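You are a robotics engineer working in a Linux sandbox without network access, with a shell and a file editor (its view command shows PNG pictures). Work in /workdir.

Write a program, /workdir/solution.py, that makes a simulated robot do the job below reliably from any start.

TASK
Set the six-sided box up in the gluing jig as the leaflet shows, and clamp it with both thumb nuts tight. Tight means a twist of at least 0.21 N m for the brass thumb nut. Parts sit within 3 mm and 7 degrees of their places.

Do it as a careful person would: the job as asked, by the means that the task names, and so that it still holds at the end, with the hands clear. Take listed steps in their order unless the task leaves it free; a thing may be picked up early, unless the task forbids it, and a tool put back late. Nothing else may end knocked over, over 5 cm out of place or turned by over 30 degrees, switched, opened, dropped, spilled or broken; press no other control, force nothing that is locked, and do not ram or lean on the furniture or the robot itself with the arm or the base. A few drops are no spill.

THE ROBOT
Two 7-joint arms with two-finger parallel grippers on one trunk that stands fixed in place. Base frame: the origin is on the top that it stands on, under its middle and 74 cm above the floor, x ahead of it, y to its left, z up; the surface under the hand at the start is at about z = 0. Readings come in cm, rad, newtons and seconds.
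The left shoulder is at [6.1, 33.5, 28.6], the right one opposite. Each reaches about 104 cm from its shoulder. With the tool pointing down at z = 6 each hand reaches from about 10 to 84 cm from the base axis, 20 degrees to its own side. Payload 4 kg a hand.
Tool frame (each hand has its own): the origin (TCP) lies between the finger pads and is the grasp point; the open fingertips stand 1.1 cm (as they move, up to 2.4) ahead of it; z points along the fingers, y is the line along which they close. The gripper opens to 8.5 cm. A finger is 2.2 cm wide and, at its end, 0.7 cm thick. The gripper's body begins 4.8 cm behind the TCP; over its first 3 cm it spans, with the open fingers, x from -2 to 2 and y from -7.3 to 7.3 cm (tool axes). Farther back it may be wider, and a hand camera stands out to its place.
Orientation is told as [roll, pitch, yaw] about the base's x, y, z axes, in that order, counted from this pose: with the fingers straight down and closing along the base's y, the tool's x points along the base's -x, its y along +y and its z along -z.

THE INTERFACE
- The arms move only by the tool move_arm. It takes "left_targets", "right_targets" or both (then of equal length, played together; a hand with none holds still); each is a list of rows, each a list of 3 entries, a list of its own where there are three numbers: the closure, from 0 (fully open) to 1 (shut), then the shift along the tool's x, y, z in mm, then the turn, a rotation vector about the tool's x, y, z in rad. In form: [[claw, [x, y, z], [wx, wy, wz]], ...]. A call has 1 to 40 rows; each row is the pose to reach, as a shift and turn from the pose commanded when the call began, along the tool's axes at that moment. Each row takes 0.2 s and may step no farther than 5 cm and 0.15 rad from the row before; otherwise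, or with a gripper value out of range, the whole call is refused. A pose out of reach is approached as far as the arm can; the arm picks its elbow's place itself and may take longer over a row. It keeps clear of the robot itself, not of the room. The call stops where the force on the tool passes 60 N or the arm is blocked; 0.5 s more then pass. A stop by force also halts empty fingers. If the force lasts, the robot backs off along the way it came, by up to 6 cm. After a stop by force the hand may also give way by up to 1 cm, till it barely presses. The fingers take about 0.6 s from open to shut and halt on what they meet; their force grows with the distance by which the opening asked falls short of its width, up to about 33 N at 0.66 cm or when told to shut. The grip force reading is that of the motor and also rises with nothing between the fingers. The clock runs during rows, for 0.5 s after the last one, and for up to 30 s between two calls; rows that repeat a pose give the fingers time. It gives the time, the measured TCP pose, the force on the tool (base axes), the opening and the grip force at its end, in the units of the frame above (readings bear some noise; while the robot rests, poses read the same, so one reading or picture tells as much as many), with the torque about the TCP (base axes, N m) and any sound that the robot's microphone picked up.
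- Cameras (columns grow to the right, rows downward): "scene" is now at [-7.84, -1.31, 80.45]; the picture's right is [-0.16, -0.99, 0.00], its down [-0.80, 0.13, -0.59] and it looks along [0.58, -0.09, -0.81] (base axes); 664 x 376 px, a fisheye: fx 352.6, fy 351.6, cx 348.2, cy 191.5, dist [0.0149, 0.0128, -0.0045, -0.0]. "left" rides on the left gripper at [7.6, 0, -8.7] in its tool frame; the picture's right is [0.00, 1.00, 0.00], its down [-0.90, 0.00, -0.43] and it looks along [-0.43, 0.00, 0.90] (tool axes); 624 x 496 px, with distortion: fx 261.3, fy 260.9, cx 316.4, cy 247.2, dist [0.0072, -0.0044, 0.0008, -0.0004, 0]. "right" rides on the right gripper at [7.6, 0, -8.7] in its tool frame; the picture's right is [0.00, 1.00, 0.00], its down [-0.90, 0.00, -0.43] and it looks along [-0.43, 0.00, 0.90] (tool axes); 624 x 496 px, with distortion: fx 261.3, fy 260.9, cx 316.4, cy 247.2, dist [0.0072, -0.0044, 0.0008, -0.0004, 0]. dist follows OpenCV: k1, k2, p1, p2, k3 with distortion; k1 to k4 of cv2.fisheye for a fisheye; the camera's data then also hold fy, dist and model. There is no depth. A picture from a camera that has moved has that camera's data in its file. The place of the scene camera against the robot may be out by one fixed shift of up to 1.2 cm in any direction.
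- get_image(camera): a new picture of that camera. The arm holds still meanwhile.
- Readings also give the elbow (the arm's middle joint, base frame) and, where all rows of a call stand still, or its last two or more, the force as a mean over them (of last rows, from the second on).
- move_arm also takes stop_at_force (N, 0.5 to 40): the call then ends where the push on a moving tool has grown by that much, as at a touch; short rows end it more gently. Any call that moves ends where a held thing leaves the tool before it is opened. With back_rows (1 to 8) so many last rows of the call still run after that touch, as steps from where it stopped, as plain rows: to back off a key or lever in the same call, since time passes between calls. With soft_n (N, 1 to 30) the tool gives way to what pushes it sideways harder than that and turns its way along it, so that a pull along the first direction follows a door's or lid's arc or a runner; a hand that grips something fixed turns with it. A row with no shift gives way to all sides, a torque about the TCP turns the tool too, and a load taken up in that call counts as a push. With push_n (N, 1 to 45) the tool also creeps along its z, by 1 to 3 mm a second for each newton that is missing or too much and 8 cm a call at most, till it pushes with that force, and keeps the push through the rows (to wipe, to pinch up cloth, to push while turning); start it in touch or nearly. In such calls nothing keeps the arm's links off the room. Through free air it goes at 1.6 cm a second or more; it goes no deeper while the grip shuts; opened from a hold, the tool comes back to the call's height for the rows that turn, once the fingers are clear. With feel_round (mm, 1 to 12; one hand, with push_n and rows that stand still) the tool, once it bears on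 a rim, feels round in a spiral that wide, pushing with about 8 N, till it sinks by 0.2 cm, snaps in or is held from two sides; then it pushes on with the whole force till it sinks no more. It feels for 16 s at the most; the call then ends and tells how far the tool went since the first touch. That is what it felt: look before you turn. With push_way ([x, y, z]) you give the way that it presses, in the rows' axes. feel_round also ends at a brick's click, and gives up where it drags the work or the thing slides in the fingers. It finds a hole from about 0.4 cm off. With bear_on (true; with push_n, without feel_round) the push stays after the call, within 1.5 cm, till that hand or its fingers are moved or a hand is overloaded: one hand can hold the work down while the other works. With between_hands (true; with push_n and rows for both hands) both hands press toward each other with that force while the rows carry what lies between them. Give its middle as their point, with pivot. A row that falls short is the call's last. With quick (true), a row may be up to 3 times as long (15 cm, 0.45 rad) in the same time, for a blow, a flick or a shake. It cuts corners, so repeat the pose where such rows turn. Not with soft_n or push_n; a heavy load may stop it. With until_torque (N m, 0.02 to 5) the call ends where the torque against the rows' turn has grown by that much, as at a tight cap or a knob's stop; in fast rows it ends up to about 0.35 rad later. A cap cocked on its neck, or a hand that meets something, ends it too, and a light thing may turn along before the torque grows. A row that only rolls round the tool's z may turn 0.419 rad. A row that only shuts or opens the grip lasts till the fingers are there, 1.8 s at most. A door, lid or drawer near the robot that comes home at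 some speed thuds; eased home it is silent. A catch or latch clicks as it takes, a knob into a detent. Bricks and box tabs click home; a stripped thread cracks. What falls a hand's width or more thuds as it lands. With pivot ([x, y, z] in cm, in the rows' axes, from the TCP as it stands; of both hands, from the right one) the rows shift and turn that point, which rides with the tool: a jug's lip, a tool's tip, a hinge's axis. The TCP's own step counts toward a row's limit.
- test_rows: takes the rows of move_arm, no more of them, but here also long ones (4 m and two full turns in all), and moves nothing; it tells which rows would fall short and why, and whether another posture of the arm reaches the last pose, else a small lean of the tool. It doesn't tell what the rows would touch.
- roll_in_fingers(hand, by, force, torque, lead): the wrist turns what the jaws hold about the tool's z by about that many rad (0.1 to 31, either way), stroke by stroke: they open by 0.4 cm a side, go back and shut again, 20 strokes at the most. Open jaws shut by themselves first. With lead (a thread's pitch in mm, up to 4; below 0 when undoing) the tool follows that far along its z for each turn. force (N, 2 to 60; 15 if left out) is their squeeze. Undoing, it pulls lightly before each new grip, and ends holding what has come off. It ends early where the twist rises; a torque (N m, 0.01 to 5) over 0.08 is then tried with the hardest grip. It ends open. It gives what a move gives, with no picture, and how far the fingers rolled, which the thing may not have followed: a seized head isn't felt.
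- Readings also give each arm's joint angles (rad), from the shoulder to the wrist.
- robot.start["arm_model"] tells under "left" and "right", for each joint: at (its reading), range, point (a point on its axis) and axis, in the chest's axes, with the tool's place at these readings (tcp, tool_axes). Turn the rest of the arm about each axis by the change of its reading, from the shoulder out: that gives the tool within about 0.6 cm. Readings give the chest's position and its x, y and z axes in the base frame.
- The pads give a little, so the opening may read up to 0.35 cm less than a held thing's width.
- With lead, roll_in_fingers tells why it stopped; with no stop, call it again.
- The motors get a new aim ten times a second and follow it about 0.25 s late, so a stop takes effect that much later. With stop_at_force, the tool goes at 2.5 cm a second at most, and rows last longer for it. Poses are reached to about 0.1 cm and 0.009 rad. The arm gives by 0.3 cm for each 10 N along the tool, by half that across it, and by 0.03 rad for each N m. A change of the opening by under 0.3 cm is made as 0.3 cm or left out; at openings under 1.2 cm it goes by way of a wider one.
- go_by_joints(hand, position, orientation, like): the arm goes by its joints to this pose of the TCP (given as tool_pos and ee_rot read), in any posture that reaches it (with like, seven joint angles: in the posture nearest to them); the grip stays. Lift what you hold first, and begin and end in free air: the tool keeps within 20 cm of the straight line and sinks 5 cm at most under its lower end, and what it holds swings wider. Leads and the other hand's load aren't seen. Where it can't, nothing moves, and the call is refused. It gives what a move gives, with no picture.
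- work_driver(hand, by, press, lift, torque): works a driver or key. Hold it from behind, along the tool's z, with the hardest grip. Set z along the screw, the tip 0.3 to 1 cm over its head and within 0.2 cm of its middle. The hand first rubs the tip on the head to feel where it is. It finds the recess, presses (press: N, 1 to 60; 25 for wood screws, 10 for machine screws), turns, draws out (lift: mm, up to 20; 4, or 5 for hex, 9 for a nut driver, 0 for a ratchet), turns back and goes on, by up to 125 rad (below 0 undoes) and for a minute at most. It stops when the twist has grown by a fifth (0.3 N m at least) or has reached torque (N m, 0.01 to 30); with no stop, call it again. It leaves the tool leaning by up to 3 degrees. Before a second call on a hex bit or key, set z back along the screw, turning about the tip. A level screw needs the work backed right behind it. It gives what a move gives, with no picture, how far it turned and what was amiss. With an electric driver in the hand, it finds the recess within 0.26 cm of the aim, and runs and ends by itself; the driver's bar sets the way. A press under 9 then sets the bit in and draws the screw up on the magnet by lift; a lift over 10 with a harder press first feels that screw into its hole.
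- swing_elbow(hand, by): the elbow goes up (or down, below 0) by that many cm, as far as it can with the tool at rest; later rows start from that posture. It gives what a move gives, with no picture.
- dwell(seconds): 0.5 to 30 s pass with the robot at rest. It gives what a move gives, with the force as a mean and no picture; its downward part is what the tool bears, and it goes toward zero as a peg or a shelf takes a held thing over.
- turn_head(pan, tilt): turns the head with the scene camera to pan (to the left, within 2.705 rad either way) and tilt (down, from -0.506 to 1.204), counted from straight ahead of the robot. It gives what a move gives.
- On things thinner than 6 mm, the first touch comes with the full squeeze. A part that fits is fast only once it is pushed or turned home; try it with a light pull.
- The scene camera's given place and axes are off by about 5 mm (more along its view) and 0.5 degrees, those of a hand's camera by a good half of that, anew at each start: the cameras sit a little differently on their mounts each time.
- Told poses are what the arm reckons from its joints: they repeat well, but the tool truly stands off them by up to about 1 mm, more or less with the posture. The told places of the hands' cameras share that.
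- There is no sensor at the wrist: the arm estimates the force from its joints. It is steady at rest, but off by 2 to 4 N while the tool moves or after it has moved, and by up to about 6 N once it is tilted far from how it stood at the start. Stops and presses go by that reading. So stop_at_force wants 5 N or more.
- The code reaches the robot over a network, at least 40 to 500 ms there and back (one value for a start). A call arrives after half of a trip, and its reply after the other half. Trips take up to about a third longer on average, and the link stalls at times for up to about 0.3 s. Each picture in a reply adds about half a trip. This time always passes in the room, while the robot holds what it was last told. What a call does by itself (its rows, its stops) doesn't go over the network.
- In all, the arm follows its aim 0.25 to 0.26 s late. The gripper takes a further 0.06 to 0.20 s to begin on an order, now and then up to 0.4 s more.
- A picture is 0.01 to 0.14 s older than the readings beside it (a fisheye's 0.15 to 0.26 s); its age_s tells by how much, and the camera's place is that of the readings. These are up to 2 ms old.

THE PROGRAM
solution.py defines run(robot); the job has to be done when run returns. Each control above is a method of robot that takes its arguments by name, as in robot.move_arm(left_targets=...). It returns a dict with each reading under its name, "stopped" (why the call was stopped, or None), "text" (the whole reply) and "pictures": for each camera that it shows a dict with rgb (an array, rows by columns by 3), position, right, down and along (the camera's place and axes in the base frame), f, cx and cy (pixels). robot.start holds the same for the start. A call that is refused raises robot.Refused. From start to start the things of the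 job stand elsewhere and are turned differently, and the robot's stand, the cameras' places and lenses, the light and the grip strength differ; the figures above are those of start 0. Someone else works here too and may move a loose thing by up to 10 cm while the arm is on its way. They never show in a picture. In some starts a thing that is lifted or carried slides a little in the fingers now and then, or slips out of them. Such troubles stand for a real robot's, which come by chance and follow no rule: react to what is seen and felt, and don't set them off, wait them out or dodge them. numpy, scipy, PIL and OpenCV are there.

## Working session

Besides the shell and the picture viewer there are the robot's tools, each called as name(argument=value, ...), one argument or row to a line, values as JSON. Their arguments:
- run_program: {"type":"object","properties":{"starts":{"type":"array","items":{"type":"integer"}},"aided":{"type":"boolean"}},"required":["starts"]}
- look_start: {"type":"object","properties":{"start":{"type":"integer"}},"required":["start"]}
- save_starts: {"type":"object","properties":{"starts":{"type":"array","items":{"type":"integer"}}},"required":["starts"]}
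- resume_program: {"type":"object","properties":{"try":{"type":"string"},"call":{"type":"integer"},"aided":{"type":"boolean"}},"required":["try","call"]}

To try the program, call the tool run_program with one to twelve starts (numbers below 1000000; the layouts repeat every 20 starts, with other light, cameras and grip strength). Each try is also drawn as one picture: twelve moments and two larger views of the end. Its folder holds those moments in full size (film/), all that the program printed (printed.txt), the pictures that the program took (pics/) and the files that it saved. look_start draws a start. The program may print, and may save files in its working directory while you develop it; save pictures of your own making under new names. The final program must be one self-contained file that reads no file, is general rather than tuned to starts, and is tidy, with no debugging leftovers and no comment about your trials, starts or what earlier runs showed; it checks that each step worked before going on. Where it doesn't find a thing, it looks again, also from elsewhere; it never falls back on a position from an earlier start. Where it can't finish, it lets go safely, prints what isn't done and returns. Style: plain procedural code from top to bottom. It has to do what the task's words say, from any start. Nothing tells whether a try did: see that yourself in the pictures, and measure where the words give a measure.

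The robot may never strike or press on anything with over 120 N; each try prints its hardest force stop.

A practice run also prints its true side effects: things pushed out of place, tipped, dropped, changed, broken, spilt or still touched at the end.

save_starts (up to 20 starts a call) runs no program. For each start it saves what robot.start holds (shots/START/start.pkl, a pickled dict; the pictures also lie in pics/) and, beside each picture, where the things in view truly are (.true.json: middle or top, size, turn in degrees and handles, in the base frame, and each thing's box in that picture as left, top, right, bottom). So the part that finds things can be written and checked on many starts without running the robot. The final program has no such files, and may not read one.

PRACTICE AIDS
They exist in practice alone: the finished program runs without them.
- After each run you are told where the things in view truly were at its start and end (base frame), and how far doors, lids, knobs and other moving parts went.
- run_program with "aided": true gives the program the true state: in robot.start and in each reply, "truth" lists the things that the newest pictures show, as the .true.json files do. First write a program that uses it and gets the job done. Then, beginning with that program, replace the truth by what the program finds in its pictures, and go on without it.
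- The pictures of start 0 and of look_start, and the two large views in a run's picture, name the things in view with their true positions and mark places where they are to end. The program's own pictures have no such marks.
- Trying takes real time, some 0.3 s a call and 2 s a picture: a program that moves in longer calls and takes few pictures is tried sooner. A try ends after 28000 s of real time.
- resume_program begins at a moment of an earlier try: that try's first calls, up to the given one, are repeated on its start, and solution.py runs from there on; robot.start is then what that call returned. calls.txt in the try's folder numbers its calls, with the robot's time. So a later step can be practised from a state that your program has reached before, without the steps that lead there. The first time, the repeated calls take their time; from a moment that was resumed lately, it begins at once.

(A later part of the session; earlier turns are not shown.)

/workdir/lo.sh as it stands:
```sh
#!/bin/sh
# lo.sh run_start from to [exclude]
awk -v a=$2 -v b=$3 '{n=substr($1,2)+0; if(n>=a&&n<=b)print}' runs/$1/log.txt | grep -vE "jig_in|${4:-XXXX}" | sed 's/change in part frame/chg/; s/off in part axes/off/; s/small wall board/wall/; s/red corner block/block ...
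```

run_program(
  starts=[45,58,59,60,61,62,63,64,66,67,69,76],
  aided=true,
)

```text
start 45: the program ran to its end; ended at 1441 s after 578 calls; force stops 0; side effects: none; picture: runs/032_start45/film.png
truly, at the start (base frame, cm): small wall board middle [31.0, 28.5, 2.9], turned -90.0 degrees; small wall board middle [34.6, 28.5, 2.9], turned -90.0 degrees; small wall board middle [38.2, 28.5, 2.9], turned -90.0 degrees; small wall board middle [41.8, 28.5, 2.9], turned -90.0 degrees; small wall board middle [45.4, 28.5, 2.9], turned -90.0 degrees; small wall board middle [49.0, 28.5, 2.9], turned -90.0 degrees; red corner block middle [40.8, -5.4, 2.8], turned 72.0 degrees; red corner block middle [31.6, -8.7, 2.8], turned -128.0 degrees; red corner block middle [24.1, 10.4, 2.8], turned -1.0 degrees; red corner block middle [44.2, -11.9, 2.8], turned -173.0 degrees; red corner block middle [38.4, -14.3, 2.8], turned -132.0 degrees; red corner block middle [46.4, -21.0, 2.8], turned 90.0 degrees; six-sided bottom board middle [33.0, 42.5, 5.9], turned 180.0 degrees; pressing pad middle [50.5, 42.4, 1.5], turned -110.0 degrees; green clamp bar middle [63.5, -20.8, 0.7], turned 141.0 degrees; brass thumb nut middle [11.9, -19.5, 0.9], turned -53.0 degrees
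truly, at the end (base frame, cm): small wall board middle [41.4, 11.5, 3.4], turned -60.0 degrees; small wall board middle [37.0, 3.8, 3.4], turned 0.0 degrees; small wall board middle [32.5, 6.4, 3.4], turned -60.0 degrees; small wall board middle [41.5, 6.5, 3.4], turned -120.0 degrees; red corner block middle [40.5, 15.0, 4.0], turned 57.0 degrees; red corner block middle [40.5, 3.0, 4.0], turned -60.0 degrees; red corner block middle [43.9, 9.0, 4.0], turned -2.0 degrees; red corner block middle [33.5, 3.0, 4.0], turned -118.0 degrees; red corner block middle [33.6, 15.0, 4.0], turned 120.0 degrees; red corner block middle [30.1, 9.0, 4.0], turned 180.0 degrees; six-sided bottom board middle [36.9, 8.9, 5.8], turned 30.0 degrees; pressing pad middle [37.1, 8.9, 7.4], turned -150.0 degrees; green clamp bar middle [37.1, 8.9, 9.6], turned 90.0 degrees; brass thumb nut middle [37.0, -0.8, 11.1], turned -133.0 degrees; small iron weight middle [41.5, 56.1, 2.2], turned -90.0 degrees; brass spacer middle [31.5, 59.6, 1.9], turned -90.0 degrees
Not done: tightening nut 2 and the steps after it.

start 58: the program ran to its end; ended at 1668 s after 525 calls; force stops 0; side effects: none; picture: runs/032_start58/film.png
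truly, at the start (base frame, cm): small wall board middle [31.0, 18.5, 2.9], turned -90.0 degrees; small wall board middle [34.6, 18.5, 2.9], turned -90.0 degrees; small wall board middle [38.2, 18.5, 2.9], turned -90.0 degrees; small wall board middle [41.8, 18.5, 2.9], turned -90.0 degrees; small wall board middle [45.4, 18.5, 2.9], turned -90.0 degrees; small wall board middle [49.0, 18.5, 2.9], turned -90.0 degrees; red corner block middle [41.1, -17.0, 2.8], turned 140.0 degrees; red corner block middle [48.4, -37.0, 2.8], turned 5.0 degrees; red corner block middle [29.6, -16.5, 2.8], turned 112.0 degrees; red corner block middle [31.7, -29.4, 2.8], turned -133.0 degrees; red corner block middle [22.8, -6.4, 2.8], turned 172.0 degrees; red corner block middle [38.8, -28.8, 2.8], turned -144.0 degrees; six-sided bottom board middle [33.0, 32.5, 5.9], turned 180.0 degrees; pressing pad middle [41.4, 30.2, 1.5], turned 86.0 degrees; green clamp bar middle [57.7, -22.9, 0.7], turned 20.0 degrees; brass thumb nut middle [20.4, -18.8, 0.9], turned -70.0 degrees
truly, at the end (base frame, cm): small wall board middle [41.5, -3.6, 3.4], turned -120.0 degrees; small wall board middle [37.0, -6.2, 3.4], turned 0.0 degrees; small wall board middle [32.6, 1.6, 3.4], turned -120.0 degrees; small wall board middle [32.5, -3.6, 3.4], turned 120.0 degrees; red corner block middle [40.5, 5.0, 4.0], turned 60.0 degrees; red corner block middle [43.9, -1.0, 4.0], turned 0.0 degrees; red corner block middle [33.6, 5.0, 4.0], turned 120.0 degrees; red corner block middle [40.5, -7.0, 4.0], turned -61.0 degrees; red corner block middle [30.1, -1.1, 4.0], turned 177.0 degrees; red corner block middle [33.5, -7.0, 4.0], turned -119.0 degrees; six-sided bottom board middle [37.0, -1.0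, 5.8], turned 30.0 degrees; pressing pad middle [37.0, -1.0, 7.4], turned 30.0 degrees; green clamp bar middle [36.9, -0.9, 9.6], turned 90.0 degrees; brass thumb nut middle [37.0, -10.8, 11.1], turned 18.0 degrees; brass thumb nut middle [37.0, 8.8, 11.1], turned -27.0 degrees; brass spacer middle [31.5, 49.6, 1.9], turned -90.0 degrees
The box is set up and both nuts are tight.

start 59: the program ran to its end; ended at 1705 s after 519 calls; force stops 0; side effects: none; picture: runs/032_start59/film.png
truly, at the start (base frame, cm): small wall board middle [31.0, 8.5, 2.9], turned -90.0 degrees; small wall board middle [34.6, 8.5, 2.9], turned -90.0 degrees; small wall board middle [38.2, 8.5, 2.9], turned -90.0 degrees; small wall board middle [41.8, 8.5, 2.9], turned -90.0 degrees; small wall board middle [45.4, 8.5, 2.9], turned -90.0 degrees; small wall board middle [49.0, 8.5, 2.9], turned -90.0 degrees; red corner block middle [50.1, -29.1, 2.8], turned -97.0 degrees; red corner block middle [33.8, -36.9, 2.8], turned -19.0 degrees; red corner block middle [22.9, -24.3, 2.8], turned -128.0 degrees; red corner block middle [40.2, -29.5, 2.8], turned 90.0 degrees; red corner block middle [49.0, -10.1, 2.8], turned 83.0 degrees; red corner block middle [42.0, -45.0, 2.8], turned -6.0 degrees; six-sided bottom board middle [33.0, 22.5, 5.9], turned 180.0 degrees; pressing pad middle [56.5, 20.8, 1.5], turned 125.0 degrees; green clamp bar middle [33.8, -61.6, 0.7], turned -166.0 degrees; brass thumb nut middle [60.7, -39.0, 0.9], turned 125.0 degrees
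truly, at the end (base frame, cm): small wall board middle [41.5, -8.4, 3.4], turned -60.0 degrees; small wall board middle [41.5, -13.6, 3.4], turned -120.0 degrees; small wall board middle [32.6, -13.6, 3.4], turned -60.0 degrees; small wall board middle [37.0, -16.1, 3.4], turned 0.0 degrees; small wall board middle [32.6, -8.4, 3.4], turned -120.0 degrees; red corner block middle [30.1, -11.0, 4.0], turned 179.0 degrees; red corner block middle [43.9, -11.0, 4.0], turned -1.0 degrees; red corner block middle [33.5, -5.0, 4.0], turned 120.0 degrees; red corner block middle [40.5, -5.0, 4.0], turned 60.0 degrees; red corner block middle [40.5, -17.0, 4.0], turned -60.0 degrees; red corner block middle [33.5, -17.0, 4.0], turned -122.0 degrees; six-sided bottom board middle [37.0, -11.0, 5.8], turned 30.0 degrees; pressing pad middle [37.0, -10.9, 7.4], turned 90.0 degrees; green clamp bar middle [37.0, -11.0, 9.6], turned -90.0 degrees; brass thumb nut middle [37.0, -1.2, 11.1], turned 24.0 degrees; brass thumb nut middle [37.0, -20.8, 11.1], turned -93.0 degrees
The box is set up and both nuts are tight.

start 60: the program ran to its end; ended at 1411 s after 493 calls; force stops 0; side effects: none; picture: runs/032_start60/film.png
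truly, at the start (base frame, cm): small wall board middle [31.0, 13.5, 2.9], turned -90.0 degrees; small wall board middle [34.6, 13.5, 2.9], turned -90.0 degrees; small wall board middle [38.2, 13.5, 2.9], turned -90.0 degrees; small wall board middle [41.8, 13.5, 2.9], turned -90.0 degrees; small wall board middle [45.4, 13.5, 2.9], turned -90.0 degrees; small wall board middle [49.0, 13.5, 2.9], turned -90.0 degrees; red corner block middle [19.4, -4.8, 2.8], turned -33.0 degrees; red corner block middle [37.0, -46.7, 2.8], turned 114.0 degrees; red corner block middle [29.1, -27.5, 2.8], turned 129.0 degrees; red corner block middle [25.4, -1.6, 2.8], turned -174.0 degrees; red corner block middle [25.5, -44.2, 2.8], turned 141.0 degrees; red corner block middle [23.4, -19.6, 2.8], turned -117.0 degrees; six-sided bottom board middle [33.0, 27.5, 5.9], turned 180.0 degrees; pressing pad middle [49.7, 29.4, 1.5], turned 166.0 degrees; green clamp bar middle [56.5, -42.5, 0.7], turned -54.0 degrees; brass thumb nut middle [40.6, -30.7, 0.9], turned 72.0 degrees
truly, at the end (base frame, cm): small wall board middle [32.5, -3.5, 3.4], turned -121.0 degrees; small wall board middle [37.0, -11.2, 3.4], turned 0.0 degrees; small wall board middle [41.5, -3.4, 3.4], turned -60.0 degrees; small wall board middle [32.5, -8.6, 3.4], turned 120.0 degrees; small wall board middle [41.5, -8.6, 3.4], turned -120.0 degrees; red corner block middle [43.9, -6.0, 4.0], turned 0.0 degrees; red corner block middle [40.4, 0.0, 4.0], turned 60.0 degrees; red corner block middle [33.6, 0.0, 4.0], turned 121.0 degrees; red corner block middle [30.1, -6.0, 4.0], turned 179.0 degrees; red corner block middle [40.5, -12.0, 4.0], turned -60.0 degrees; red corner block middle [33.5, -12.0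, 4.0], turned -119.0 degrees; six-sided bottom board middle [37.0, -6.0, 5.8], turned 30.0 degrees; pressing pad middle [37.0, -6.1, 7.4], turned 150.0 degrees; green clamp bar middle [37.0, -5.9, 9.6], turned -90.0 degrees; brass thumb nut middle [37.0, -15.8, 11.1], turned -62.0 degrees; brass thumb nut middle [37.0, 3.8, 11.1], turned -100.0 degrees
The box is set up and both nuts are tight.

start 61: the program ran to its end; ended at 1680 s after 528 calls; force stops 0; side effects: none; picture: runs/032_start61/film.png
truly, at the start (base frame, cm): small wall board middle [26.0, 13.5, 2.9], turned -90.0 degrees; small wall board middle [29.6, 13.5, 2.9], turned -90.0 degrees; small wall board middle [33.2, 13.5, 2.9], turned -90.0 degrees; small wall board middle [36.8, 13.5, 2.9], turned -90.0 degrees; small wall board middle [40.4, 13.5, 2.9], turned -90.0 degrees; small wall board middle [44.0, 13.5, 2.9], turned -90.0 degrees; red corner block middle [35.8, -36.5, 2.8], turned 158.0 degrees; red corner block middle [26.3, -24.1, 2.8], turned 76.0 degrees; red corner block middle [34.9, -51.5, 2.8], turned -111.0 degrees; red corner block middle [38.6, -24.4, 2.8], turned 29.0 degrees; red corner block middle [32.0, -29.7, 2.8], turned -24.0 degrees; red corner block middle [24.5, -37.5, 2.8], turned -3.0 degrees; six-sided bottom board middle [28.0, 27.5, 5.9], turned 180.0 degrees; pressing pad middle [42.4, 29.0, 1.5], turned 177.0 degrees; green clamp bar middle [48.5, -45.2, 0.7], turned 85.0 degrees; brass thumb nut middle [36.6, -42.2, 0.9], turned -96.0 degrees
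truly, at the end (base frame, cm): small wall board middle [36.5, -8.6, 3.4], turned -120.0 degrees; small wall board middle [27.5, -8.6, 3.4], turned -60.0 degrees; small wall board middle [32.0, -11.2, 3.4], turned 0.0 degrees; small wall board middle [27.5, -3.4, 3.4], turned -121.0 degrees; small wall board middle [36.5, -3.4, 3.4], turned -60.0 degrees; red corner block middle [35.4, -0.1, 4.0], turned 60.0 degrees; red corner block middle [28.5, -12.0, 4.0], turned -119.0 degrees; red corner block middle [28.6, 0.0, 4.0], turned 121.0 degrees; red corner block middle [25.1, -6.0, 4.0], turned 179.0 degrees; red corner block middle [38.9, -6.0, 4.0], turned 0.0 degrees; red corner block middle [35.4, -12.0, 4.0], turned -60.0 degrees; six-sided bottom board middle [32.0, -6.0, 5.8], turned 30.0 degrees; pressing pad middle [31.9, -6.0, 7.4], turned 150.0 degrees; green clamp bar middle [32.0, -5.9, 9.6], turned -90.0 degrees; brass thumb nut middle [32.0, -15.8, 11.1], turned 107.0 degrees; brass thumb nut middle [32.0, 3.8, 11.1], turned 62.0 degrees
The box is set up and both nuts are tight.

start 62: the program ran to its end; ended at 1380 s after 487 calls; force stops 0; side effects: none; picture: runs/032_start62/film.png
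truly, at the start (base frame, cm): small wall board middle [31.0, 18.5, 2.9], turned -90.0 degrees; small wall board middle [34.6, 18.5, 2.9], turned -90.0 degrees; small wall board middle [38.2, 18.5, 2.9], turned -90.0 degrees; small wall board middle [41.8, 18.5, 2.9], turned -90.0 degrees; small wall board middle [45.4, 18.5, 2.9], turned -90.0 degrees; small wall board middle [49.0, 18.5, 2.9], turned -90.0 degrees; red corner block middle [27.0, -38.8, 2.8], turned -85.0 degrees; red corner block middle [33.7, -41.8, 2.8], turned -124.0 degrees; red corner block middle [23.6, -11.8, 2.8], turned -93.0 degrees; red corner block middle [29.7, -32.5, 2.8], turned 176.0 degrees; red corner block middle [38.6, -48.3, 2.8], turned -73.0 degrees; red corner block middle [20.1, -22.2, 2.8], turned -145.0 degrees; six-sided bottom board middle [33.0, 32.5, 5.9], turned 180.0 degrees; pressing pad middle [46.4, 31.8, 1.5], turned -116.0 degrees; green clamp bar middle [55.0, -32.4, 0.7], turned -25.0 degrees; brass thumb nut middle [38.3, -34.4, 0.9], turned 101.0 degrees
truly, at the end (base frame, cm): small wall board middle [32.5, 1.5, 3.4], turned -120.0 degrees; small wall board middle [41.5, -3.6, 3.4], turned -120.0 degrees; small wall board middle [41.4, 1.6, 3.4], turned -60.0 degrees; small wall board middle [37.0, -6.2, 3.4], turned 0.0 degrees; small wall board middle [32.5, -3.6, 3.4], turned 120.0 degrees; red corner block middle [40.4, -7.0, 4.0], turned -60.0 degrees; red corner block middle [33.5, -7.0, 4.0], turned -119.0 degrees; red corner block middle [30.1, -1.0, 4.0], turned 179.0 degrees; red corner block middle [40.5, 5.0, 4.0], turned 60.0 degrees; red corner block middle [43.9, -1.0, 4.0], turned 0.0 degrees; red corner block middle [33.6, 5.0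, 4.0], turned 120.0 degrees; six-sided bottom board middle [37.0, -1.0, 5.8], turned 30.0 degrees; pressing pad middle [37.1, -1.0, 7.4], turned -150.0 degrees; green clamp bar middle [36.9, -1.0, 9.6], turned 90.0 degrees; brass thumb nut middle [37.0, 8.8, 11.1], turned -43.0 degrees; brass thumb nut middle [37.0, -10.8, 11.1], turned 151.0 degrees
The box is set up and both nuts are tight.

start 63: the program ran to its end; ended at 1412 s after 504 calls; force stops 0; side effects: none; picture: runs/032_start63/film.png
truly, at the start (base frame, cm): small wall board middle [31.0, 18.5, 2.9], turned -90.0 degrees; small wall board middle [34.6, 18.5, 2.9], turned -90.0 degrees; small wall board middle [38.2, 18.5, 2.9], turned -90.0 degrees; small wall board middle [41.8, 18.5, 2.9], turned -90.0 degrees; small wall board middle [45.4, 18.5, 2.9], turned -90.0 degrees; small wall board middle [49.0, 18.5, 2.9], turned -90.0 degrees; red corner block middle [41.7, -29.9, 2.8], turned 99.0 degrees; red corner block middle [21.8, -1.0, 2.8], turned -54.0 degrees; red corner block middle [23.9, -9.6, 2.8], turned -156.0 degrees; red corner block middle [12.1, -23.3, 2.8], turned -134.0 degrees; red corner block middle [48.6, -26.6, 2.8], turned 56.0 degrees; red corner block middle [50.9, -48.5, 2.8], turned 146.0 degrees; six-sided bottom board middle [33.0, 32.5, 5.9], turned 180.0 degrees; pressing pad middle [48.9, 31.8, 1.5], turned -31.0 degrees; green clamp bar middle [37.0, -40.8, 0.7], turned 178.0 degrees; brass thumb nut middle [34.4, -28.0, 0.9], turned -154.0 degrees
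truly, at the end (base frame, cm): small wall board middle [41.4, -3.6, 3.4], turned -120.0 degrees; small wall board middle [37.0, -6.2, 3.4], turned 0.0 degrees; small wall board middle [32.5, 1.5, 3.4], turned -121.0 degrees; small wall board middle [32.5, -3.6, 3.4], turned 119.0 degrees; red corner block middle [30.1, -1.0, 4.0], turned -180.0 degrees; red corner block middle [43.9, -1.0, 4.0], turned 0.0 degrees; red corner block middle [33.6, 5.0, 4.0], turned 121.0 degrees; red corner block middle [40.4, -7.0, 4.0], turned -61.0 degrees; red corner block middle [40.5, 5.0, 4.0], turned 60.0 degrees; red corner block middle [33.5, -7.0, 4.0], turned -118.0 degrees; six-sided bottom board middle [37.0, -1.0, 5.8], turned 30.0 degrees; pressing pad middle [37.0, -1.0, 7.4], turned -90.0 degrees; green clamp bar middle [37.1, -0.9, 9.6], turned -90.0 degrees; brass thumb nut middle [37.0, -10.8, 11.1], turned -83.0 degrees; brass thumb nut middle [37.0, 8.8, 11.1], turned 5.0 degrees; brass spacer middle [31.5, 49.6, 1.9], turned -90.0 degrees
The box is set up and both nuts are tight.

start 64: the program ran to its end; ended at 1443 s after 512 calls; force stops 0; side effects: none; picture: runs/032_start64/film.png
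truly, at the start (base frame, cm): small wall board middle [26.0, 28.5, 2.9], turned -90.0 degrees; small wall board middle [29.6, 28.5, 2.9], turned -90.0 degrees; small wall board middle [33.2, 28.5, 2.9], turned -90.0 degrees; small wall board middle [36.8, 28.5, 2.9], turned -90.0 degrees; small wall board middle [40.4, 28.5, 2.9], turned -90.0 degrees; small wall board middle [44.0, 28.5, 2.9], turned -90.0 degrees; red corner block middle [19.6, -27.8, 2.8], turned -176.0 degrees; red corner block middle [29.6, -19.5, 2.8], turned 156.0 degrees; red corner block middle [19.2, -9.0, 2.8], turned 103.0 degrees; red corner block middle [27.7, -8.2, 2.8], turned 129.0 degrees; red corner block middle [34.4, -13.3, 2.8], turned -9.0 degrees; red corner block middle [45.5, -26.6, 2.8], turned -85.0 degrees; six-sided bottom board middle [28.0, 42.5, 5.9], turned 180.0 degrees; pressing pad middle [49.3, 42.8, 1.5], turned 5.0 degrees; green clamp bar middle [51.4, -19.7, 0.7], turned -2.0 degrees; brass thumb nut middle [50.1, -36.8, 0.9], turned -147.0 degrees
truly, at the end (base frame, cm): small wall board middle [32.0, 3.9, 3.4], turned 0.0 degrees; small wall board middle [36.5, 6.4, 3.4], turned 60.0 degrees; small wall board middle [36.4, 11.6, 3.4], turned -60.0 degrees; small wall board middle [27.5, 6.4, 3.4], turned -60.0 degrees; red corner block middle [28.5, 3.0, 4.0], turned -120.0 degrees; red corner block middle [28.6, 15.0, 4.0], turned 121.0 degrees; red corner block middle [35.5, 3.0, 4.0], turned -60.0 degrees; red corner block middle [25.1, 8.9, 4.0], turned 178.0 degrees; red corner block middle [35.5, 15.0, 4.0], turned 60.0 degrees; red corner block middle [38.9, 9.0, 4.0], turned 0.0 degrees; six-sided bottom board middle [32.0, 9.0, 5.8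], turned 30.0 degrees; pressing pad middle [32.0, 8.9, 7.4], turned -30.0 degrees; green clamp bar middle [32.1, 8.9, 9.6], turned 90.0 degrees; brass thumb nut middle [32.0, -0.8, 11.1], turned -97.0 degrees; brass thumb nut middle [32.0, 18.8, 11.1], turned 6.0 degrees; small iron weight middle [36.5, 56.1, 2.2], turned -90.0 degrees
The box is set up and both nuts are tight.

start 66: the program ran to its end; ended at 1765 s after 547 calls; force stops 0; side effects: none; picture: runs/032_start66/film.png
truly, at the start (base frame, cm): small wall board middle [31.0, 23.5, 2.9], turned -90.0 degrees; small wall board middle [34.6, 23.5, 2.9], turned -90.0 degrees; small wall board middle [38.2, 23.5, 2.9], turned -90.0 degrees; small wall board middle [41.8, 23.5, 2.9], turned -90.0 degrees; small wall board middle [45.4, 23.5, 2.9], turned -90.0 degrees; small wall board middle [49.0, 23.5, 2.9], turned -90.0 degrees; red corner block middle [30.3, -38.8, 2.8], turned -129.0 degrees; red corner block middle [37.2, -10.8, 2.8], turned 148.0 degrees; red corner block middle [41.3, -28.6, 2.8], turned 5.0 degrees; red corner block middle [14.7, -29.9, 2.8], turned -25.0 degrees; red corner block middle [52.3, -23.3, 2.8], turned 152.0 degrees; red corner block middle [64.0, -24.8, 2.8], turned 69.0 degrees; six-sided bottom board middle [33.0, 37.5, 5.9], turned 180.0 degrees; pressing pad middle [53.7, 37.9, 1.5], turned 176.0 degrees; green clamp bar middle [46.9, -22.0, 0.7], turned -92.0 degrees; brass thumb nut middle [39.4, -43.9, 0.9], turned 43.0 degrees
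truly, at the end (base frame, cm): small wall board middle [41.4, 6.6, 3.4], turned -60.0 degrees; small wall board middle [41.5, 1.4, 3.4], turned -120.0 degrees; small wall board middle [32.5, 1.4, 3.4], turned 120.0 degrees; small wall board middle [37.0, -1.2, 3.4], turned 0.0 degrees; red corner block middle [33.6, 9.9, 4.0], turned 120.0 degrees; red corner block middle [40.5, 10.0, 4.0], turned 60.0 degrees; red corner block middle [43.9, 4.0, 4.0], turned 0.0 degrees; red corner block middle [40.4, -2.0, 4.0], turned -60.0 degrees; red corner block middle [33.5, -2.0, 4.0], turned -120.0 degrees; red corner block middle [30.1, 4.0, 4.0], turned 179.0 degrees; six-sided bottom board middle [37.0, 4.0, 5.8], turned 30.0 degrees; pressing pad middle [37.1, 4.0, 7.4], turned 150.0 degrees; green clamp bar middle [37.0, 4.0, 9.6], turned -90.0 degrees; brass thumb nut middle [37.0, 13.8, 11.1], turned -81.0 degrees; brass thumb nut middle [37.0, -5.8, 11.1], turned -116.0 degrees; small iron weight middle [41.5, 51.1, 2.2], turned -90.0 degrees
The box is set up and both nuts are tight.

start 67: the program ran to its end; ended at 1713 s after 586 calls; force stops 0; side effects: none; picture: runs/032_start67/film.png
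truly, at the start (base frame, cm): small wall board middle [21.0, 8.5, 2.9], turned -90.0 degrees; small wall board middle [24.6, 8.5, 2.9], turned -90.0 degrees; small wall board middle [28.2, 8.5, 2.9], turned -90.0 degrees; small wall board middle [31.8, 8.5, 2.9], turned -90.0 degrees; small wall board middle [35.4, 8.5, 2.9], turned -90.0 degrees; small wall board middle [39.0, 8.5, 2.9], turned -90.0 degrees; red corner block middle [19.3, -58.9, 2.8], turned 22.0 degrees; red corner block middle [22.8, -27.2, 2.8], turned 143.0 degrees; red corner block middle [32.4, -25.6, 2.8], turned -3.0 degrees; red corner block middle [25.8, -49.2, 2.8], turned 87.0 degrees; red corner block middle [7.5, -11.7, 2.8], turned -105.0 degrees; six-sided bottom board middle [23.0, 22.5, 5.9], turned -180.0 degrees; pressing pad middle [42.5, 22.8, 1.5], turned -100.0 degrees; green clamp bar middle [34.9, -36.4, 0.7], turned -3.0 degrees; brass thumb nut middle [12.7, -54.6, 0.9], turned -158.0 degrees; brass thumb nut middle [16.7, -43.3, 0.9], turned -103.0 degrees
truly, at the end (base frame, cm): small wall board middle [22.5, -8.5, 3.4], turned -121.0 degrees; small wall board middle [31.4, -8.4, 3.4], turned -60.0 degrees; small wall board middle [27.0, -16.2, 3.4], turned 0.0 degrees; small wall board middle [31.5, -13.6, 3.4], turned -120.0 degrees; red corner block middle [30.5, -5.0, 4.0], turned 60.0 degrees; red corner block middle [23.6, -5.0, 4.0], turned 121.0 degrees; red corner block middle [33.9, -11.0, 4.0], turned 0.0 degrees; red corner block middle [20.1, -11.0, 4.0], turned 180.0 degrees; red corner block middle [30.4, -17.0, 4.0], turned -61.0 degrees; red corner block middle [23.5, -17.0, 4.0], turned -118.0 degrees; six-sided bottom board middle [27.0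, -11.0, 5.8], turned 30.0 degrees; pressing pad middle [27.0, -11.1, 7.4], turned -150.0 degrees; green clamp bar middle [27.0, -11.0, 9.6], turned 90.0 degrees; brass thumb nut middle [27.0, -20.8, 11.1], turned 60.0 degrees; brass thumb nut middle [27.0, -1.2, 11.1], turned 2.0 degrees; grey floor board middle [41.5, 40.0, 6.1], turned 0.0 degrees
The box is set up and both nuts are tight.

start 69: the program ran to its end; ended at 1591 s after 502 calls; force stops 0; side effects: none; picture: runs/032_start69/film.png
truly, at the start (base frame, cm): small wall board middle [26.0, 28.5, 2.9], turned -90.0 degrees; small wall board middle [29.6, 28.5, 2.9], turned -90.0 degrees; small wall board middle [33.2, 28.5, 2.9], turned -90.0 degrees; small wall board middle [36.8, 28.5, 2.9], turned -90.0 degrees; small wall board middle [40.4, 28.5, 2.9], turned -90.0 degrees; small wall board middle [44.0, 28.5, 2.9], turned -90.0 degrees; red corner block middle [41.5, -20.9, 2.8], turned -128.0 degrees; red corner block middle [19.4, 4.5, 2.8], turned 130.0 degrees; red corner block middle [29.8, -11.7, 2.8], turned 143.0 degrees; red corner block middle [23.7, -7.1, 2.8], turned 81.0 degrees; red corner block middle [37.1, -13.5, 2.8], turned 73.0 degrees; red corner block middle [37.7, -7.1, 2.8], turned -125.0 degrees; six-sided bottom board middle [28.0, 42.5, 5.9], turned -180.0 degrees; pressing pad middle [37.3, 39.9, 1.5], turned 98.0 degrees; green clamp bar middle [43.2, -29.3, 0.7], turned -171.0 degrees; brass thumb nut middle [26.3, -35.6, 0.9], turned 19.0 degrees
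truly, at the end (base frame, cm): small wall board middle [36.5, 6.4, 3.4], turned 60.0 degrees; small wall board middle [32.0, 3.9, 3.4], turned 0.0 degrees; small wall board middle [27.5, 6.4, 3.4], turned -60.0 degrees; red corner block middle [35.4, 3.0, 4.0], turned -59.0 degrees; red corner block middle [35.5, 15.0, 4.0], turned 60.0 degrees; red corner block middle [25.1, 9.0, 4.0], turned 180.0 degrees; red corner block middle [38.9, 9.0, 4.0], turned 0.0 degrees; red corner block middle [28.5, 3.0, 4.0], turned -119.0 degrees; red corner block middle [28.6, 15.0, 4.0], turned 120.0 degrees; six-sided bottom board middle [32.0, 9.0, 5.8], turned 30.0 degrees; pressing pad middle [32.0, 9.1, 7.4], turned 30.0 degrees; green clamp bar middle [32.1, 9.0, 9.6], turned -90.0 degrees; brass thumb nut middle [32.0, 18.8, 11.1], turned 126.0 degrees; brass thumb nut middle [32.0, -0.8, 11.1], turned 136.0 degrees; small iron weight middle [36.5, 56.1, 2.2], turned -90.0 degrees; grey floor board middle [46.5, 60.0, 6.1], turned 0.0 degrees
The box is set up and both nuts are tight.

start 76: the program ran to its end; ended at 1973 s after 648 calls; force stops 0; side effects: none; picture: runs/032_start76/film.png
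truly, at the start (base frame, cm): small wall board middle [21.0, 18.5, 2.9], turned -90.0 degrees; small wall board middle [24.6, 18.5, 2.9], turned -90.0 degrees; small wall board middle [28.2, 18.5, 2.9], turned -90.0 degrees; small wall board middle [31.8, 18.5, 2.9], turned -90.0 degrees; small wall board middle [35.4, 18.5, 2.9], turned -90.0 degrees; small wall board middle [39.0, 18.5, 2.9], turned -90.0 degrees; red corner block middle [11.4, -2.5, 2.8], turned 41.0 degrees; red corner block middle [30.7, -51.3, 2.8], turned 122.0 degrees; red corner block middle [43.0, -30.7, 2.8], turned -140.0 degrees; red corner block middle [29.2, -27.6, 2.8], turned -95.0 degrees; red corner block middle [34.2, -32.0, 2.8], turned 76.0 degrees; red corner block middle [25.6, -42.9, 2.8], turned 101.0 degrees; six-sided bottom board middle [23.0, 32.5, 5.9], turned -180.0 degrees; pressing pad middle [39.1, 33.8, 1.5], turned 95.0 degrees; green clamp bar middle [18.5, -17.4, 0.7], turned -11.0 degrees; brass thumb nut middle [14.4, -30.3, 0.9], turned 131.0 degrees
truly, at the end (base frame, cm): small wall board middle [27.0, -6.1, 3.4], turned 0.0 degrees; small wall board middle [31.5, -3.6, 3.4], turned 60.0 degrees; small wall board middle [22.5, 1.5, 3.4], turned -119.0 degrees; red corner block middle [30.5, -7.0, 4.0], turned -60.0 degrees; red corner block middle [20.1, -1.0, 4.0], turned 179.0 degrees; red corner block middle [23.5, -7.0, 4.0], turned -120.0 degrees; red corner block middle [30.5, 5.0, 4.0], turned 60.0 degrees; red corner block middle [33.9, -1.0, 4.0], turned 0.0 degrees; red corner block middle [23.5, 5.0, 4.0], turned 120.0 degrees; six-sided bottom board middle [27.0, -1.0, 5.8], turned 90.0 degrees; pressing pad middle [27.0, -1.0, 7.4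], turned 30.0 degrees; green clamp bar middle [27.0, -0.9, 9.6], turned 90.0 degrees; brass thumb nut middle [27.0, 8.8, 11.1], turned 27.0 degrees; brass thumb nut middle [27.0, -10.8, 11.1], turned -87.0 degrees; grey floor board middle [41.5, 50.0, 6.1], turned 0.0 degrees; small iron weight middle [31.5, 46.1, 2.2], turned -90.0 degrees
The box is set up and both nuts are tight.
```

```bash
cd /workdir && grep -n "MARK" runs/032_start45/log.txt | tail -9; ./lo.sh 032_start45 470 2000 "hardest" | tail -60
```

```text
203:[447 972s] MARK set_nut 1
210:[460 1001s] MARK search nut
215:[468 1029s] MARK search nut
220:[484 1076s] MARK search nut
225:[499 1117s] MARK search nut
246:[546 1222s] MARK tighten 0
250:[547 1225s] MARK tighten 0
278:[573 1433s] MARK tighten 1
282:[575 1436s] MARK tighten 1
[514] look_again nut pic 105 sup 0.48 at (-20.87 -22.90 -0.00 | 0 0 -4.8) -> (-20.86 -22.90 -0.00 | 0 0 -11.8) moved 0.44 7.1
[520] pick right nut True width 2.99 part (-20.60 -23.26 -0.00 | 0 0 -4.8) grip (0.00 0.41 2.83 | 0 -10.0 -90.0)
[522] TRUE held brass thumb nut off [-0.04 -0.37 -0.04] tilt 179 yaw -88.0
[522] measure_grip right True pic 106 sup 0.70 chg (-0.01 -0.52 -0.71 | -0.4 0 0)
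[525] lower_into True off (-0.02 -0.01 -0.13 | 0.1 0.2 0) force [1.7, -1.0, -2.2]
[527] set_down True
[530] look_again nut pic 107 sup 0.61 at (12.33 -40.11 -0.00 | 0 0 -82.7) -> (12.33 -40.11 -0.00 | 0 0 -100.5) moved 0.35 10.5
[536] pick right nut True width 2.99 part (12.00 -40.00 0.00 | 0 0 -90.0) grip (0.00 0.00 2.73 | 0 0 -120.0)
[538] TRUE held brass thumb nut off [-0.2  -0.23 -0.11] tilt 180 yaw 126.0
[538] measure_grip right True pic 108 sup 0.36 chg (-0.34 -0.53 -0.50 | -22.9 12.7 -2.6)
[541] lower_into True off (0.00 -0.04 -0.14 | -0.1 0.2 0.1) force [0.9, -1.9, -1.1]
[542] mv right (-0.62 10.33 13.99 | 179.8 -26.0 -42.3) [1.7, -1.2, -2.9] [-0.04, -0.02, -0.04] 2.92  ['right hand out of reach, approached as far as the arm can: row
[543] mv right (-0.62 10.34 13.99 | 179.8 -26.0 -42.2) [1.8, -1.2, -3.3] [-0.04, 0, -0.03] 2.92  ['right hand out of reach, approached as far as the arm can: row 5 (
[544] mv right (-0.62 10.34 13.99 | 179.8 -26.0 -42.2) [1.8, -1.2, -3.2] [-0.05, -0.03, -0.06] 2.92  ['right hand out of reach, approached as far as the arm can: row
[544] start_thread True (-0.62 10.34 13.99 | 179.8 -26.0 -42.2) [1.8, -1.2, -3.2]
[544] insert True
[546] mv right (-0.62 10.34 13.98 | 179.8 -26.0 -42.2) [1.6, -1.9, -2.5] [0.28, 0.06, -0.07] 4.32  ['right hand out of reach, approached as far as the arm can: row 1
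[546] MARK tighten 0
[547] go_by_joints right (-0.12 7.94 12.70 | 178.8 -4.9 -22.5) [2.0, 4.3, -2.2] [0.26, -0.06, -0.08] 4.37 stopped the arm was blocked (hand on something ['stops so f
[547] travel FAILED right to (0.00 -9.80 17.93 | 180.0 0 120.0)
[547] tighten False
[547] MARK tighten 0
[548] go_by_joints right (-0.15 8.01 14.99 | 178.8 -4.8 -22.5) [1.9, -1.3, -2.7] [0.03, 0.22, -0.33] 4.28  ['stops so far: 1']
[549] go_by_joints right (-0.05 -9.84 17.92 | 180.0 0 120.1) [0.4, -0.3, -1.6] [0.16, -0.02, -0.19] 4.28  ['stops so far: 1']
[550] mv right (-0.05 -9.84 17.91 | 180.0 -0.1 120.0) [0.4, -0.3, -1.7] [0.17, -0.02, -0.17] 8.49  ['stops so far: 1']
[551] check_seat nut True pic 109 sup 0.86 at (-0.01 -9.81 10.87 | 0 0.2 0) off (-0.01 -0.01 -0.13 | 0 0.2 0)
[552] mv right (-0.05 -9.83 17.91 | 180.0 -0.1 120.0) [0.5, -0.3, -1.6] [0.19, -0.02, -0.19] 4.37  ['stops so far: 1']
[553] mv right (-0.02 -9.76 13.60 | -179.9 -0.1 120.0) [1.3, -0.1, -1.6] [-0.09, 0.05, -0.03] 4.37  ['stops so far: 1']
[554] roll_in_fingers right (-0.00 -9.78 13.41 | 179.7 0.3 -142.1) [1.2, -1.8, -1.7] [0.13, 0.03, -0.25] 4.39  ['stops so far: 1', 'fingers rolled: 13.998', 'strokes
[555] mv right (0.03 -9.77 17.37 | 179.7 0.3 -142.1) [0.4, -0.5, -2.2] [-0.14, -0.15, -0.29] 4.39  ['stops so far: 1']
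[556] go_by_joints right (0.00 -9.80 17.93 | 180.0 0.1 120.2) [1.1, -0.3, -2.0] [-0.06, -0.08, -0.21] 4.39  ['stops so far: 1']
[557] mv right (0.00 -9.79 17.92 | 180.0 0.1 120.2) [1.1, -0.2, -2.1] [-0.09, -0.1, -0.22] 8.51  ['stops so far: 1']
[558] check_seat nut True pic 110 sup 0.90 at (-0.04 -9.81 10.63 | -0.7 1.0 0) off (-0.04 -0.01 -0.24 | -0.7 1.0 0)
[559] mv right (0.00 -9.79 17.92 | 180.0 0.1 120.2) [1.1, -0.2, -2.1] [-0.09, -0.06, -0.22] 4.28  ['stops so far: 1']
[560] mv right (-0.04 -9.81 13.33 | 180.0 0.1 120.2) [0.6, 0.4, -2.6] [-0.26, -0.06, 0.09] 4.28  ['stops so far: 1']
[561] roll_in_fingers right (0.02 -9.79 13.13 | 179.8 0.2 -142.7) [0.3, -1.2, -1.9] [0.16, -0.22, -0.1] 4.39  ['stops so far: 1', 'fingers rolled: 13.998', 'strokes:
[562] mv right (0.02 -9.83 17.17 | 179.7 0.2 -142.7) [0.2, -1.5, -2.7] [0.15, 0.03, -0.36] 4.39  ['stops so far: 1']
[563] go_by_joints right (0.01 -9.82 17.95 | -179.7 0.1 119.8) [0.1, -0.8, -1.7] [0.11, -0.38, -0.17] 4.39  ['stops so far: 1']
[564] mv right (0.01 -9.82 17.95 | -179.7 0.1 119.8) [0.1, -0.9, -1.7] [0.1, -0.34, -0.19] 8.51  ['stops so far: 1']
[565] check_seat nut True pic 111 sup 0.88 at (-0.04 -9.76 10.40 | 0.3 0.9 0) off (-0.04 0.04 -0.23 | 0.3 0.9 0)
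[566] mv right (0.01 -9.82 17.95 | -179.7 0.1 119.8) [0.1, -0.8, -1.7] [0.1, -0.36, -0.16] 4.32  ['stops so far: 1']
[567] mv right (-0.03 -9.77 13.08 | -179.7 0.1 119.8) [2.4, -1.2, -0.4] [0.15, 0.3, -0.02] 4.32  ['stops so far: 1']
[568] roll_in_fingers right (0.02 -9.80 12.99 | 179.9 0.2 -19.5) [1.0, -0.6, -2.5] [0.12, -0.01, 0.05] 4.32 the twist at the wrist rose to the torque asked for ['sto
[569] roll_in_fingers right (0.01 -9.80 12.97 | 179.9 0.3 -19.9) [0.8, -0.8, -1.6] [0.11, 0.02, -0.24] 4.21 the twist at the wrist rose to the torque asked for ['sto
[570] mv right (-0.03 -9.77 17.01 | 179.9 0.3 -19.9) [0.5, -0.6, -2.3] [0.05, -0.05, -0.24] 4.21  ['stops so far: 1']
[571] go_by_joints right (-0.05 -9.81 17.93 | -179.9 0.2 120.0) [2.2, -1.7, -2.0] [0.11, 0.29, -0.27] 4.21  ['stops so far: 1']
[572] mv right (-0.05 -9.81 17.90 | -179.9 0.2 119.9) [2.3, -1.7, -2.0] [0.07, 0.28, -0.25] 8.51  ['stops so far: 1']
[573] check_seat nut True pic 112 sup 0.88 at (-0.03 -9.82 10.25 | -0.4 0.4 0) off (-0.03 -0.02 -0.15 | -0.4 0.4 0)
[573] tighten True
[573] MARK tighten 1
[574] go_by_joints right (-0.02 9.82 17.91 | -179.8 0.3 120.0) [0.6, -2.7, -1.5] [0.3, -0.17, -0.15] 8.51  ['stops so far: 1']
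[575] check_seat nut False pic 113 sup 0.00 at (0.00 9.80 11.00 | 0 0 0) off (0.00 0.00 0.00 | 0 0 0)
[575] tighten False
[575] MARK tighten 1
[576] go_by_joints right (0.02 9.82 17.89 | -179.9 0.1 119.9) [0.3, -2.5, -1.4] [0.39, -0.13, -0.05] 8.51  ['stops so far: 1']
[577] check_seat nut False pic 114 sup 0.00 at (0.00 9.80 11.00 | 0 0 0) off (0.00 0.00 0.00 | 0 0 0)
[577] tighten False
[577] work RESULT tightening nut 2
[578] go_by_joints right (-5.01 -45.04 32.96 | -180.0 0 0) [1.5, -1.1, -2.1] [0.37, 0.31, -0.14] 8.51  ['stops so far: 1']
[578] cpu 73
```

```bash
cd /workdir && for s in 45 58 59 60 61 62 63 64 66 67 69 76; do echo "== $s: $(grep -c 'MARK search' runs/032_start$s/log.txt) searches; $(grep -h 'hardest' runs/032_start$s/log.txt | tail -1 | grep -o 'hardest[^]]*')"; ./lo.sh 032_start$s 0 2000 "XXXX" | grep -E "False|NONE|FAILED|refused|creep|dropped|nudge|None" | grep -vE "^\[[0-9]*\] (mv|roll)" | cut -c1-130; done
```

```text
== 45: 5 searches; 
[422] pick right nut False width 0.00 part (12.00 -40.00 0.00 | 0 0 0) grip (0.00 0.00 2.73 | 0 0 -150.0)
[458] travel FAILED right to (13.00 -39.42 6.90 | 180.0 30.0 30.0)
[458] set_down False
[468] look_again NONE pic 87 sup 0.50 at (-20.91 -22.92 0.00 | 0 0 -1.5)
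[468] pick right nut False width 8.49 part (-20.88 -23.34 0.00 | 0 0 -0.6) grip (0.00 0.41 2.83 | 0 -10.0 -90.0)
[484] look_again NONE pic 93 sup 0.46 at (-20.82 -22.91 -0.00 | 0 0 -9.7)
[484] pick right nut False width 8.49 part (-20.58 -23.27 -0.00 | 0 0 -10.0) grip (0.00 0.41 2.83 | 0 -10.0 -90.0)
[499] look_again NONE pic 99 sup 0.44 at (-20.84 -22.91 -0.00 | 0 0 -11.0)
[499] pick right nut False width 8.49 part (-20.60 -23.26 -0.00 | 0 0 -9.1) grip (0.00 0.41 2.83 | 0 -10.0 -90.0)
[547] travel FAILED right to (0.00 -9.80 17.93 | 180.0 0 120.0)
[547] tighten False
[575] check_seat nut False pic 113 sup 0.00 at (0.00 9.80 11.00 | 0 0 0) off (0.00 0.00 0.00 | 0 0 0)
[575] tighten False
[577] check_seat nut False pic 114 sup 0.00 at (0.00 9.80 11.00 | 0 0 0) off (0.00 0.00 0.00 | 0 0 0)
[577] tighten False
== 58: 0 searches; 
[189] pick right block False width 8.53 part (-13.57 -5.40 0.00 | 0 0 -21.3) grip (-0.45 0.00 6.00 | 0 0 180.0)
[331] nudge_board ('(3.16 1.47 8.39 | 179.8 0 27.0)', [-1.5, 3.7, 6.0])
[524] work RESULT None
== 59: 1 searches; 
[249] pick right block False width 8.52 part (11.36 1.36 0.00 | 0 0 167.6) grip (-0.45 0.00 6.00 | 0 0 0)
[336] nudge_board ('(2.93 1.68 8.34 | 179.9 0.1 32.1)', [-0.4, 0.8, 8.0])
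[425] travel FAILED right to (-0.00 9.80 18.75 | -180.0 0 150.0)
[425] insert False
[518] work RESULT None
== 60: 1 searches; 
[254] pick right block False width 8.51 part (-12.07 4.27 -0.01 | 0 0 -170.4) grip (-0.45 0.00 6.00 | 0 0 0)
[256] pick right block False width 8.51 part (-10.70 4.41 -0.01 | 0 0.1 5.7) grip (-0.45 0.00 6.00 | 0 0 0)
[364] pick right bar False width 0.00 part (19.52 -36.45 0.00 | 0 0 125.6) grip (-1.92 0.00 2.81 | 0 -10.0 0)
[492] work RESULT None
== 61: 1 searches; 
[255] pick right block False width 8.48 part (-5.30 -18.07 0.00 | 0 0 -23.9) grip (-0.29 -0.00 5.48 | 0 -10.0 180.0)
[399] pick right nut False width 4.32 part (4.67 -36.24 -0.00 | 0 0 -1.0) grip (0.00 0.00 2.73 | 0 0 -120.0)
[527] work RESULT None
== 62: 0 searches; 
[486] work RESULT None
== 63: 0 searches; 
[503] work RESULT None
== 64: 0 searches; 
[282] pick right block False width 8.52 part (-12.96 -17.61 -0.00 | -0.1 0 -72.6) grip (-0.96 0.00 5.91 | 0 -20.0 0)
[348] nudge_board ('(2.68 2.05 8.41 | 179.8 -0.1 38.9)', [-2.2, 1.0, 8.4])
[511] work RESULT None
== 66: 0 searches; 
[212] feel_for_seat False at [ 0.16 -0.04  0.58]
[212] lower_into False off (-0.13 -0.04 1.12 | 0 -0.4 0.4) force [2.5, 3.7, 6.4]
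[546] work RESULT None
== 67: 0 searches; 
[29] go_by_joints right (10.55 -0.08 31.47 | 179.9 -14.7 -0.2) [2.2, -1.3, -0.1] [0.31, 0.36, 0.02] 8.52 refused: it found no way 
[34] go_by_joints right (-8.24 -17.73 29.75 | -179.7 -6.6 -25.2) [3.0, -0.9, 1.8] [0.24, 0.4, 0.12] 8.52 refused: it found no way 
[35] creep strayed [-0.04 -0.63 -0.16  2.31 -0.04  1.38 -0.6 ]
[35] travel FAILED right to (-12.28 -19.94 28.09 | 180.0 -5.0 -30.0)
[107] check_seat wall False pic 29 sup 0.93 at (-0.19 5.15 0.88 | 2.7 1.5 178.6) off (0.19 -0.00 -0.32 | 2.7 1.5 -1.4)
[343] plan_shift block NONE
[583] work RESULT None
== 69: 1 searches; 
[293] look_again NONE pic 61 sup 0.19 at (9.06 -28.87 -0.00 | 0 0 89.8)
[293] pick right block False width 8.51 part (8.81 -29.45 0.00 | 0 0 177.8) grip (-0.96 0.00 5.91 | 0 -20.0 0)
[501] work RESULT None
== 76: 2 searches; 
[107] check_seat wall False pic 31 sup 0.85 at (-4.29 2.60 0.81 | -0.3 0.9 59.4) off (0.11 -0.14 -0.39 | -0.3 0.9 -0.6)
[197] feel_for_seat False at [0.26 0.01 0.52]
[197] lower_into False off (-0.14 0.04 1.15 | 0.3 -0.2 -0.3) force [-0.2, -3.7, 2.8]
[320] pick right block False width 0.00 part (20.00 -36.00 0.00 | 0 0 180.0) grip (-0.71 0.00 5.98 | 0 -10.0 0)
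[330] pick right block False width 8.52 part (-15.21 -1.73 0.00 | -0.1 0 -42.4) grip (-0.09 -0.00 5.43 | 0 -20.0 180.0)
[386] lower_into False off (-0.02 -0.01 1.96 | 0 0.2 0.1) force [0.3, -0.9, 1.1]
[386] set_down False
[405] go_by_joints right (20.86 -35.55 15.03 | 173.8 -39.7 -41.6) [3.5, 0.7, -3.0] [-0.18, 0.56, -0.17] 2.76 refused: it found no 
[414] creep None [-0.54  0.55  0.03  2.24 -1.26  0.95 -0.44]
[474] nudge_board ('(2.94 1.67 8.36 | -180.0 0.1 30.4)', [-0.7, 0.1, 6.0])
[646] work RESULT None
```

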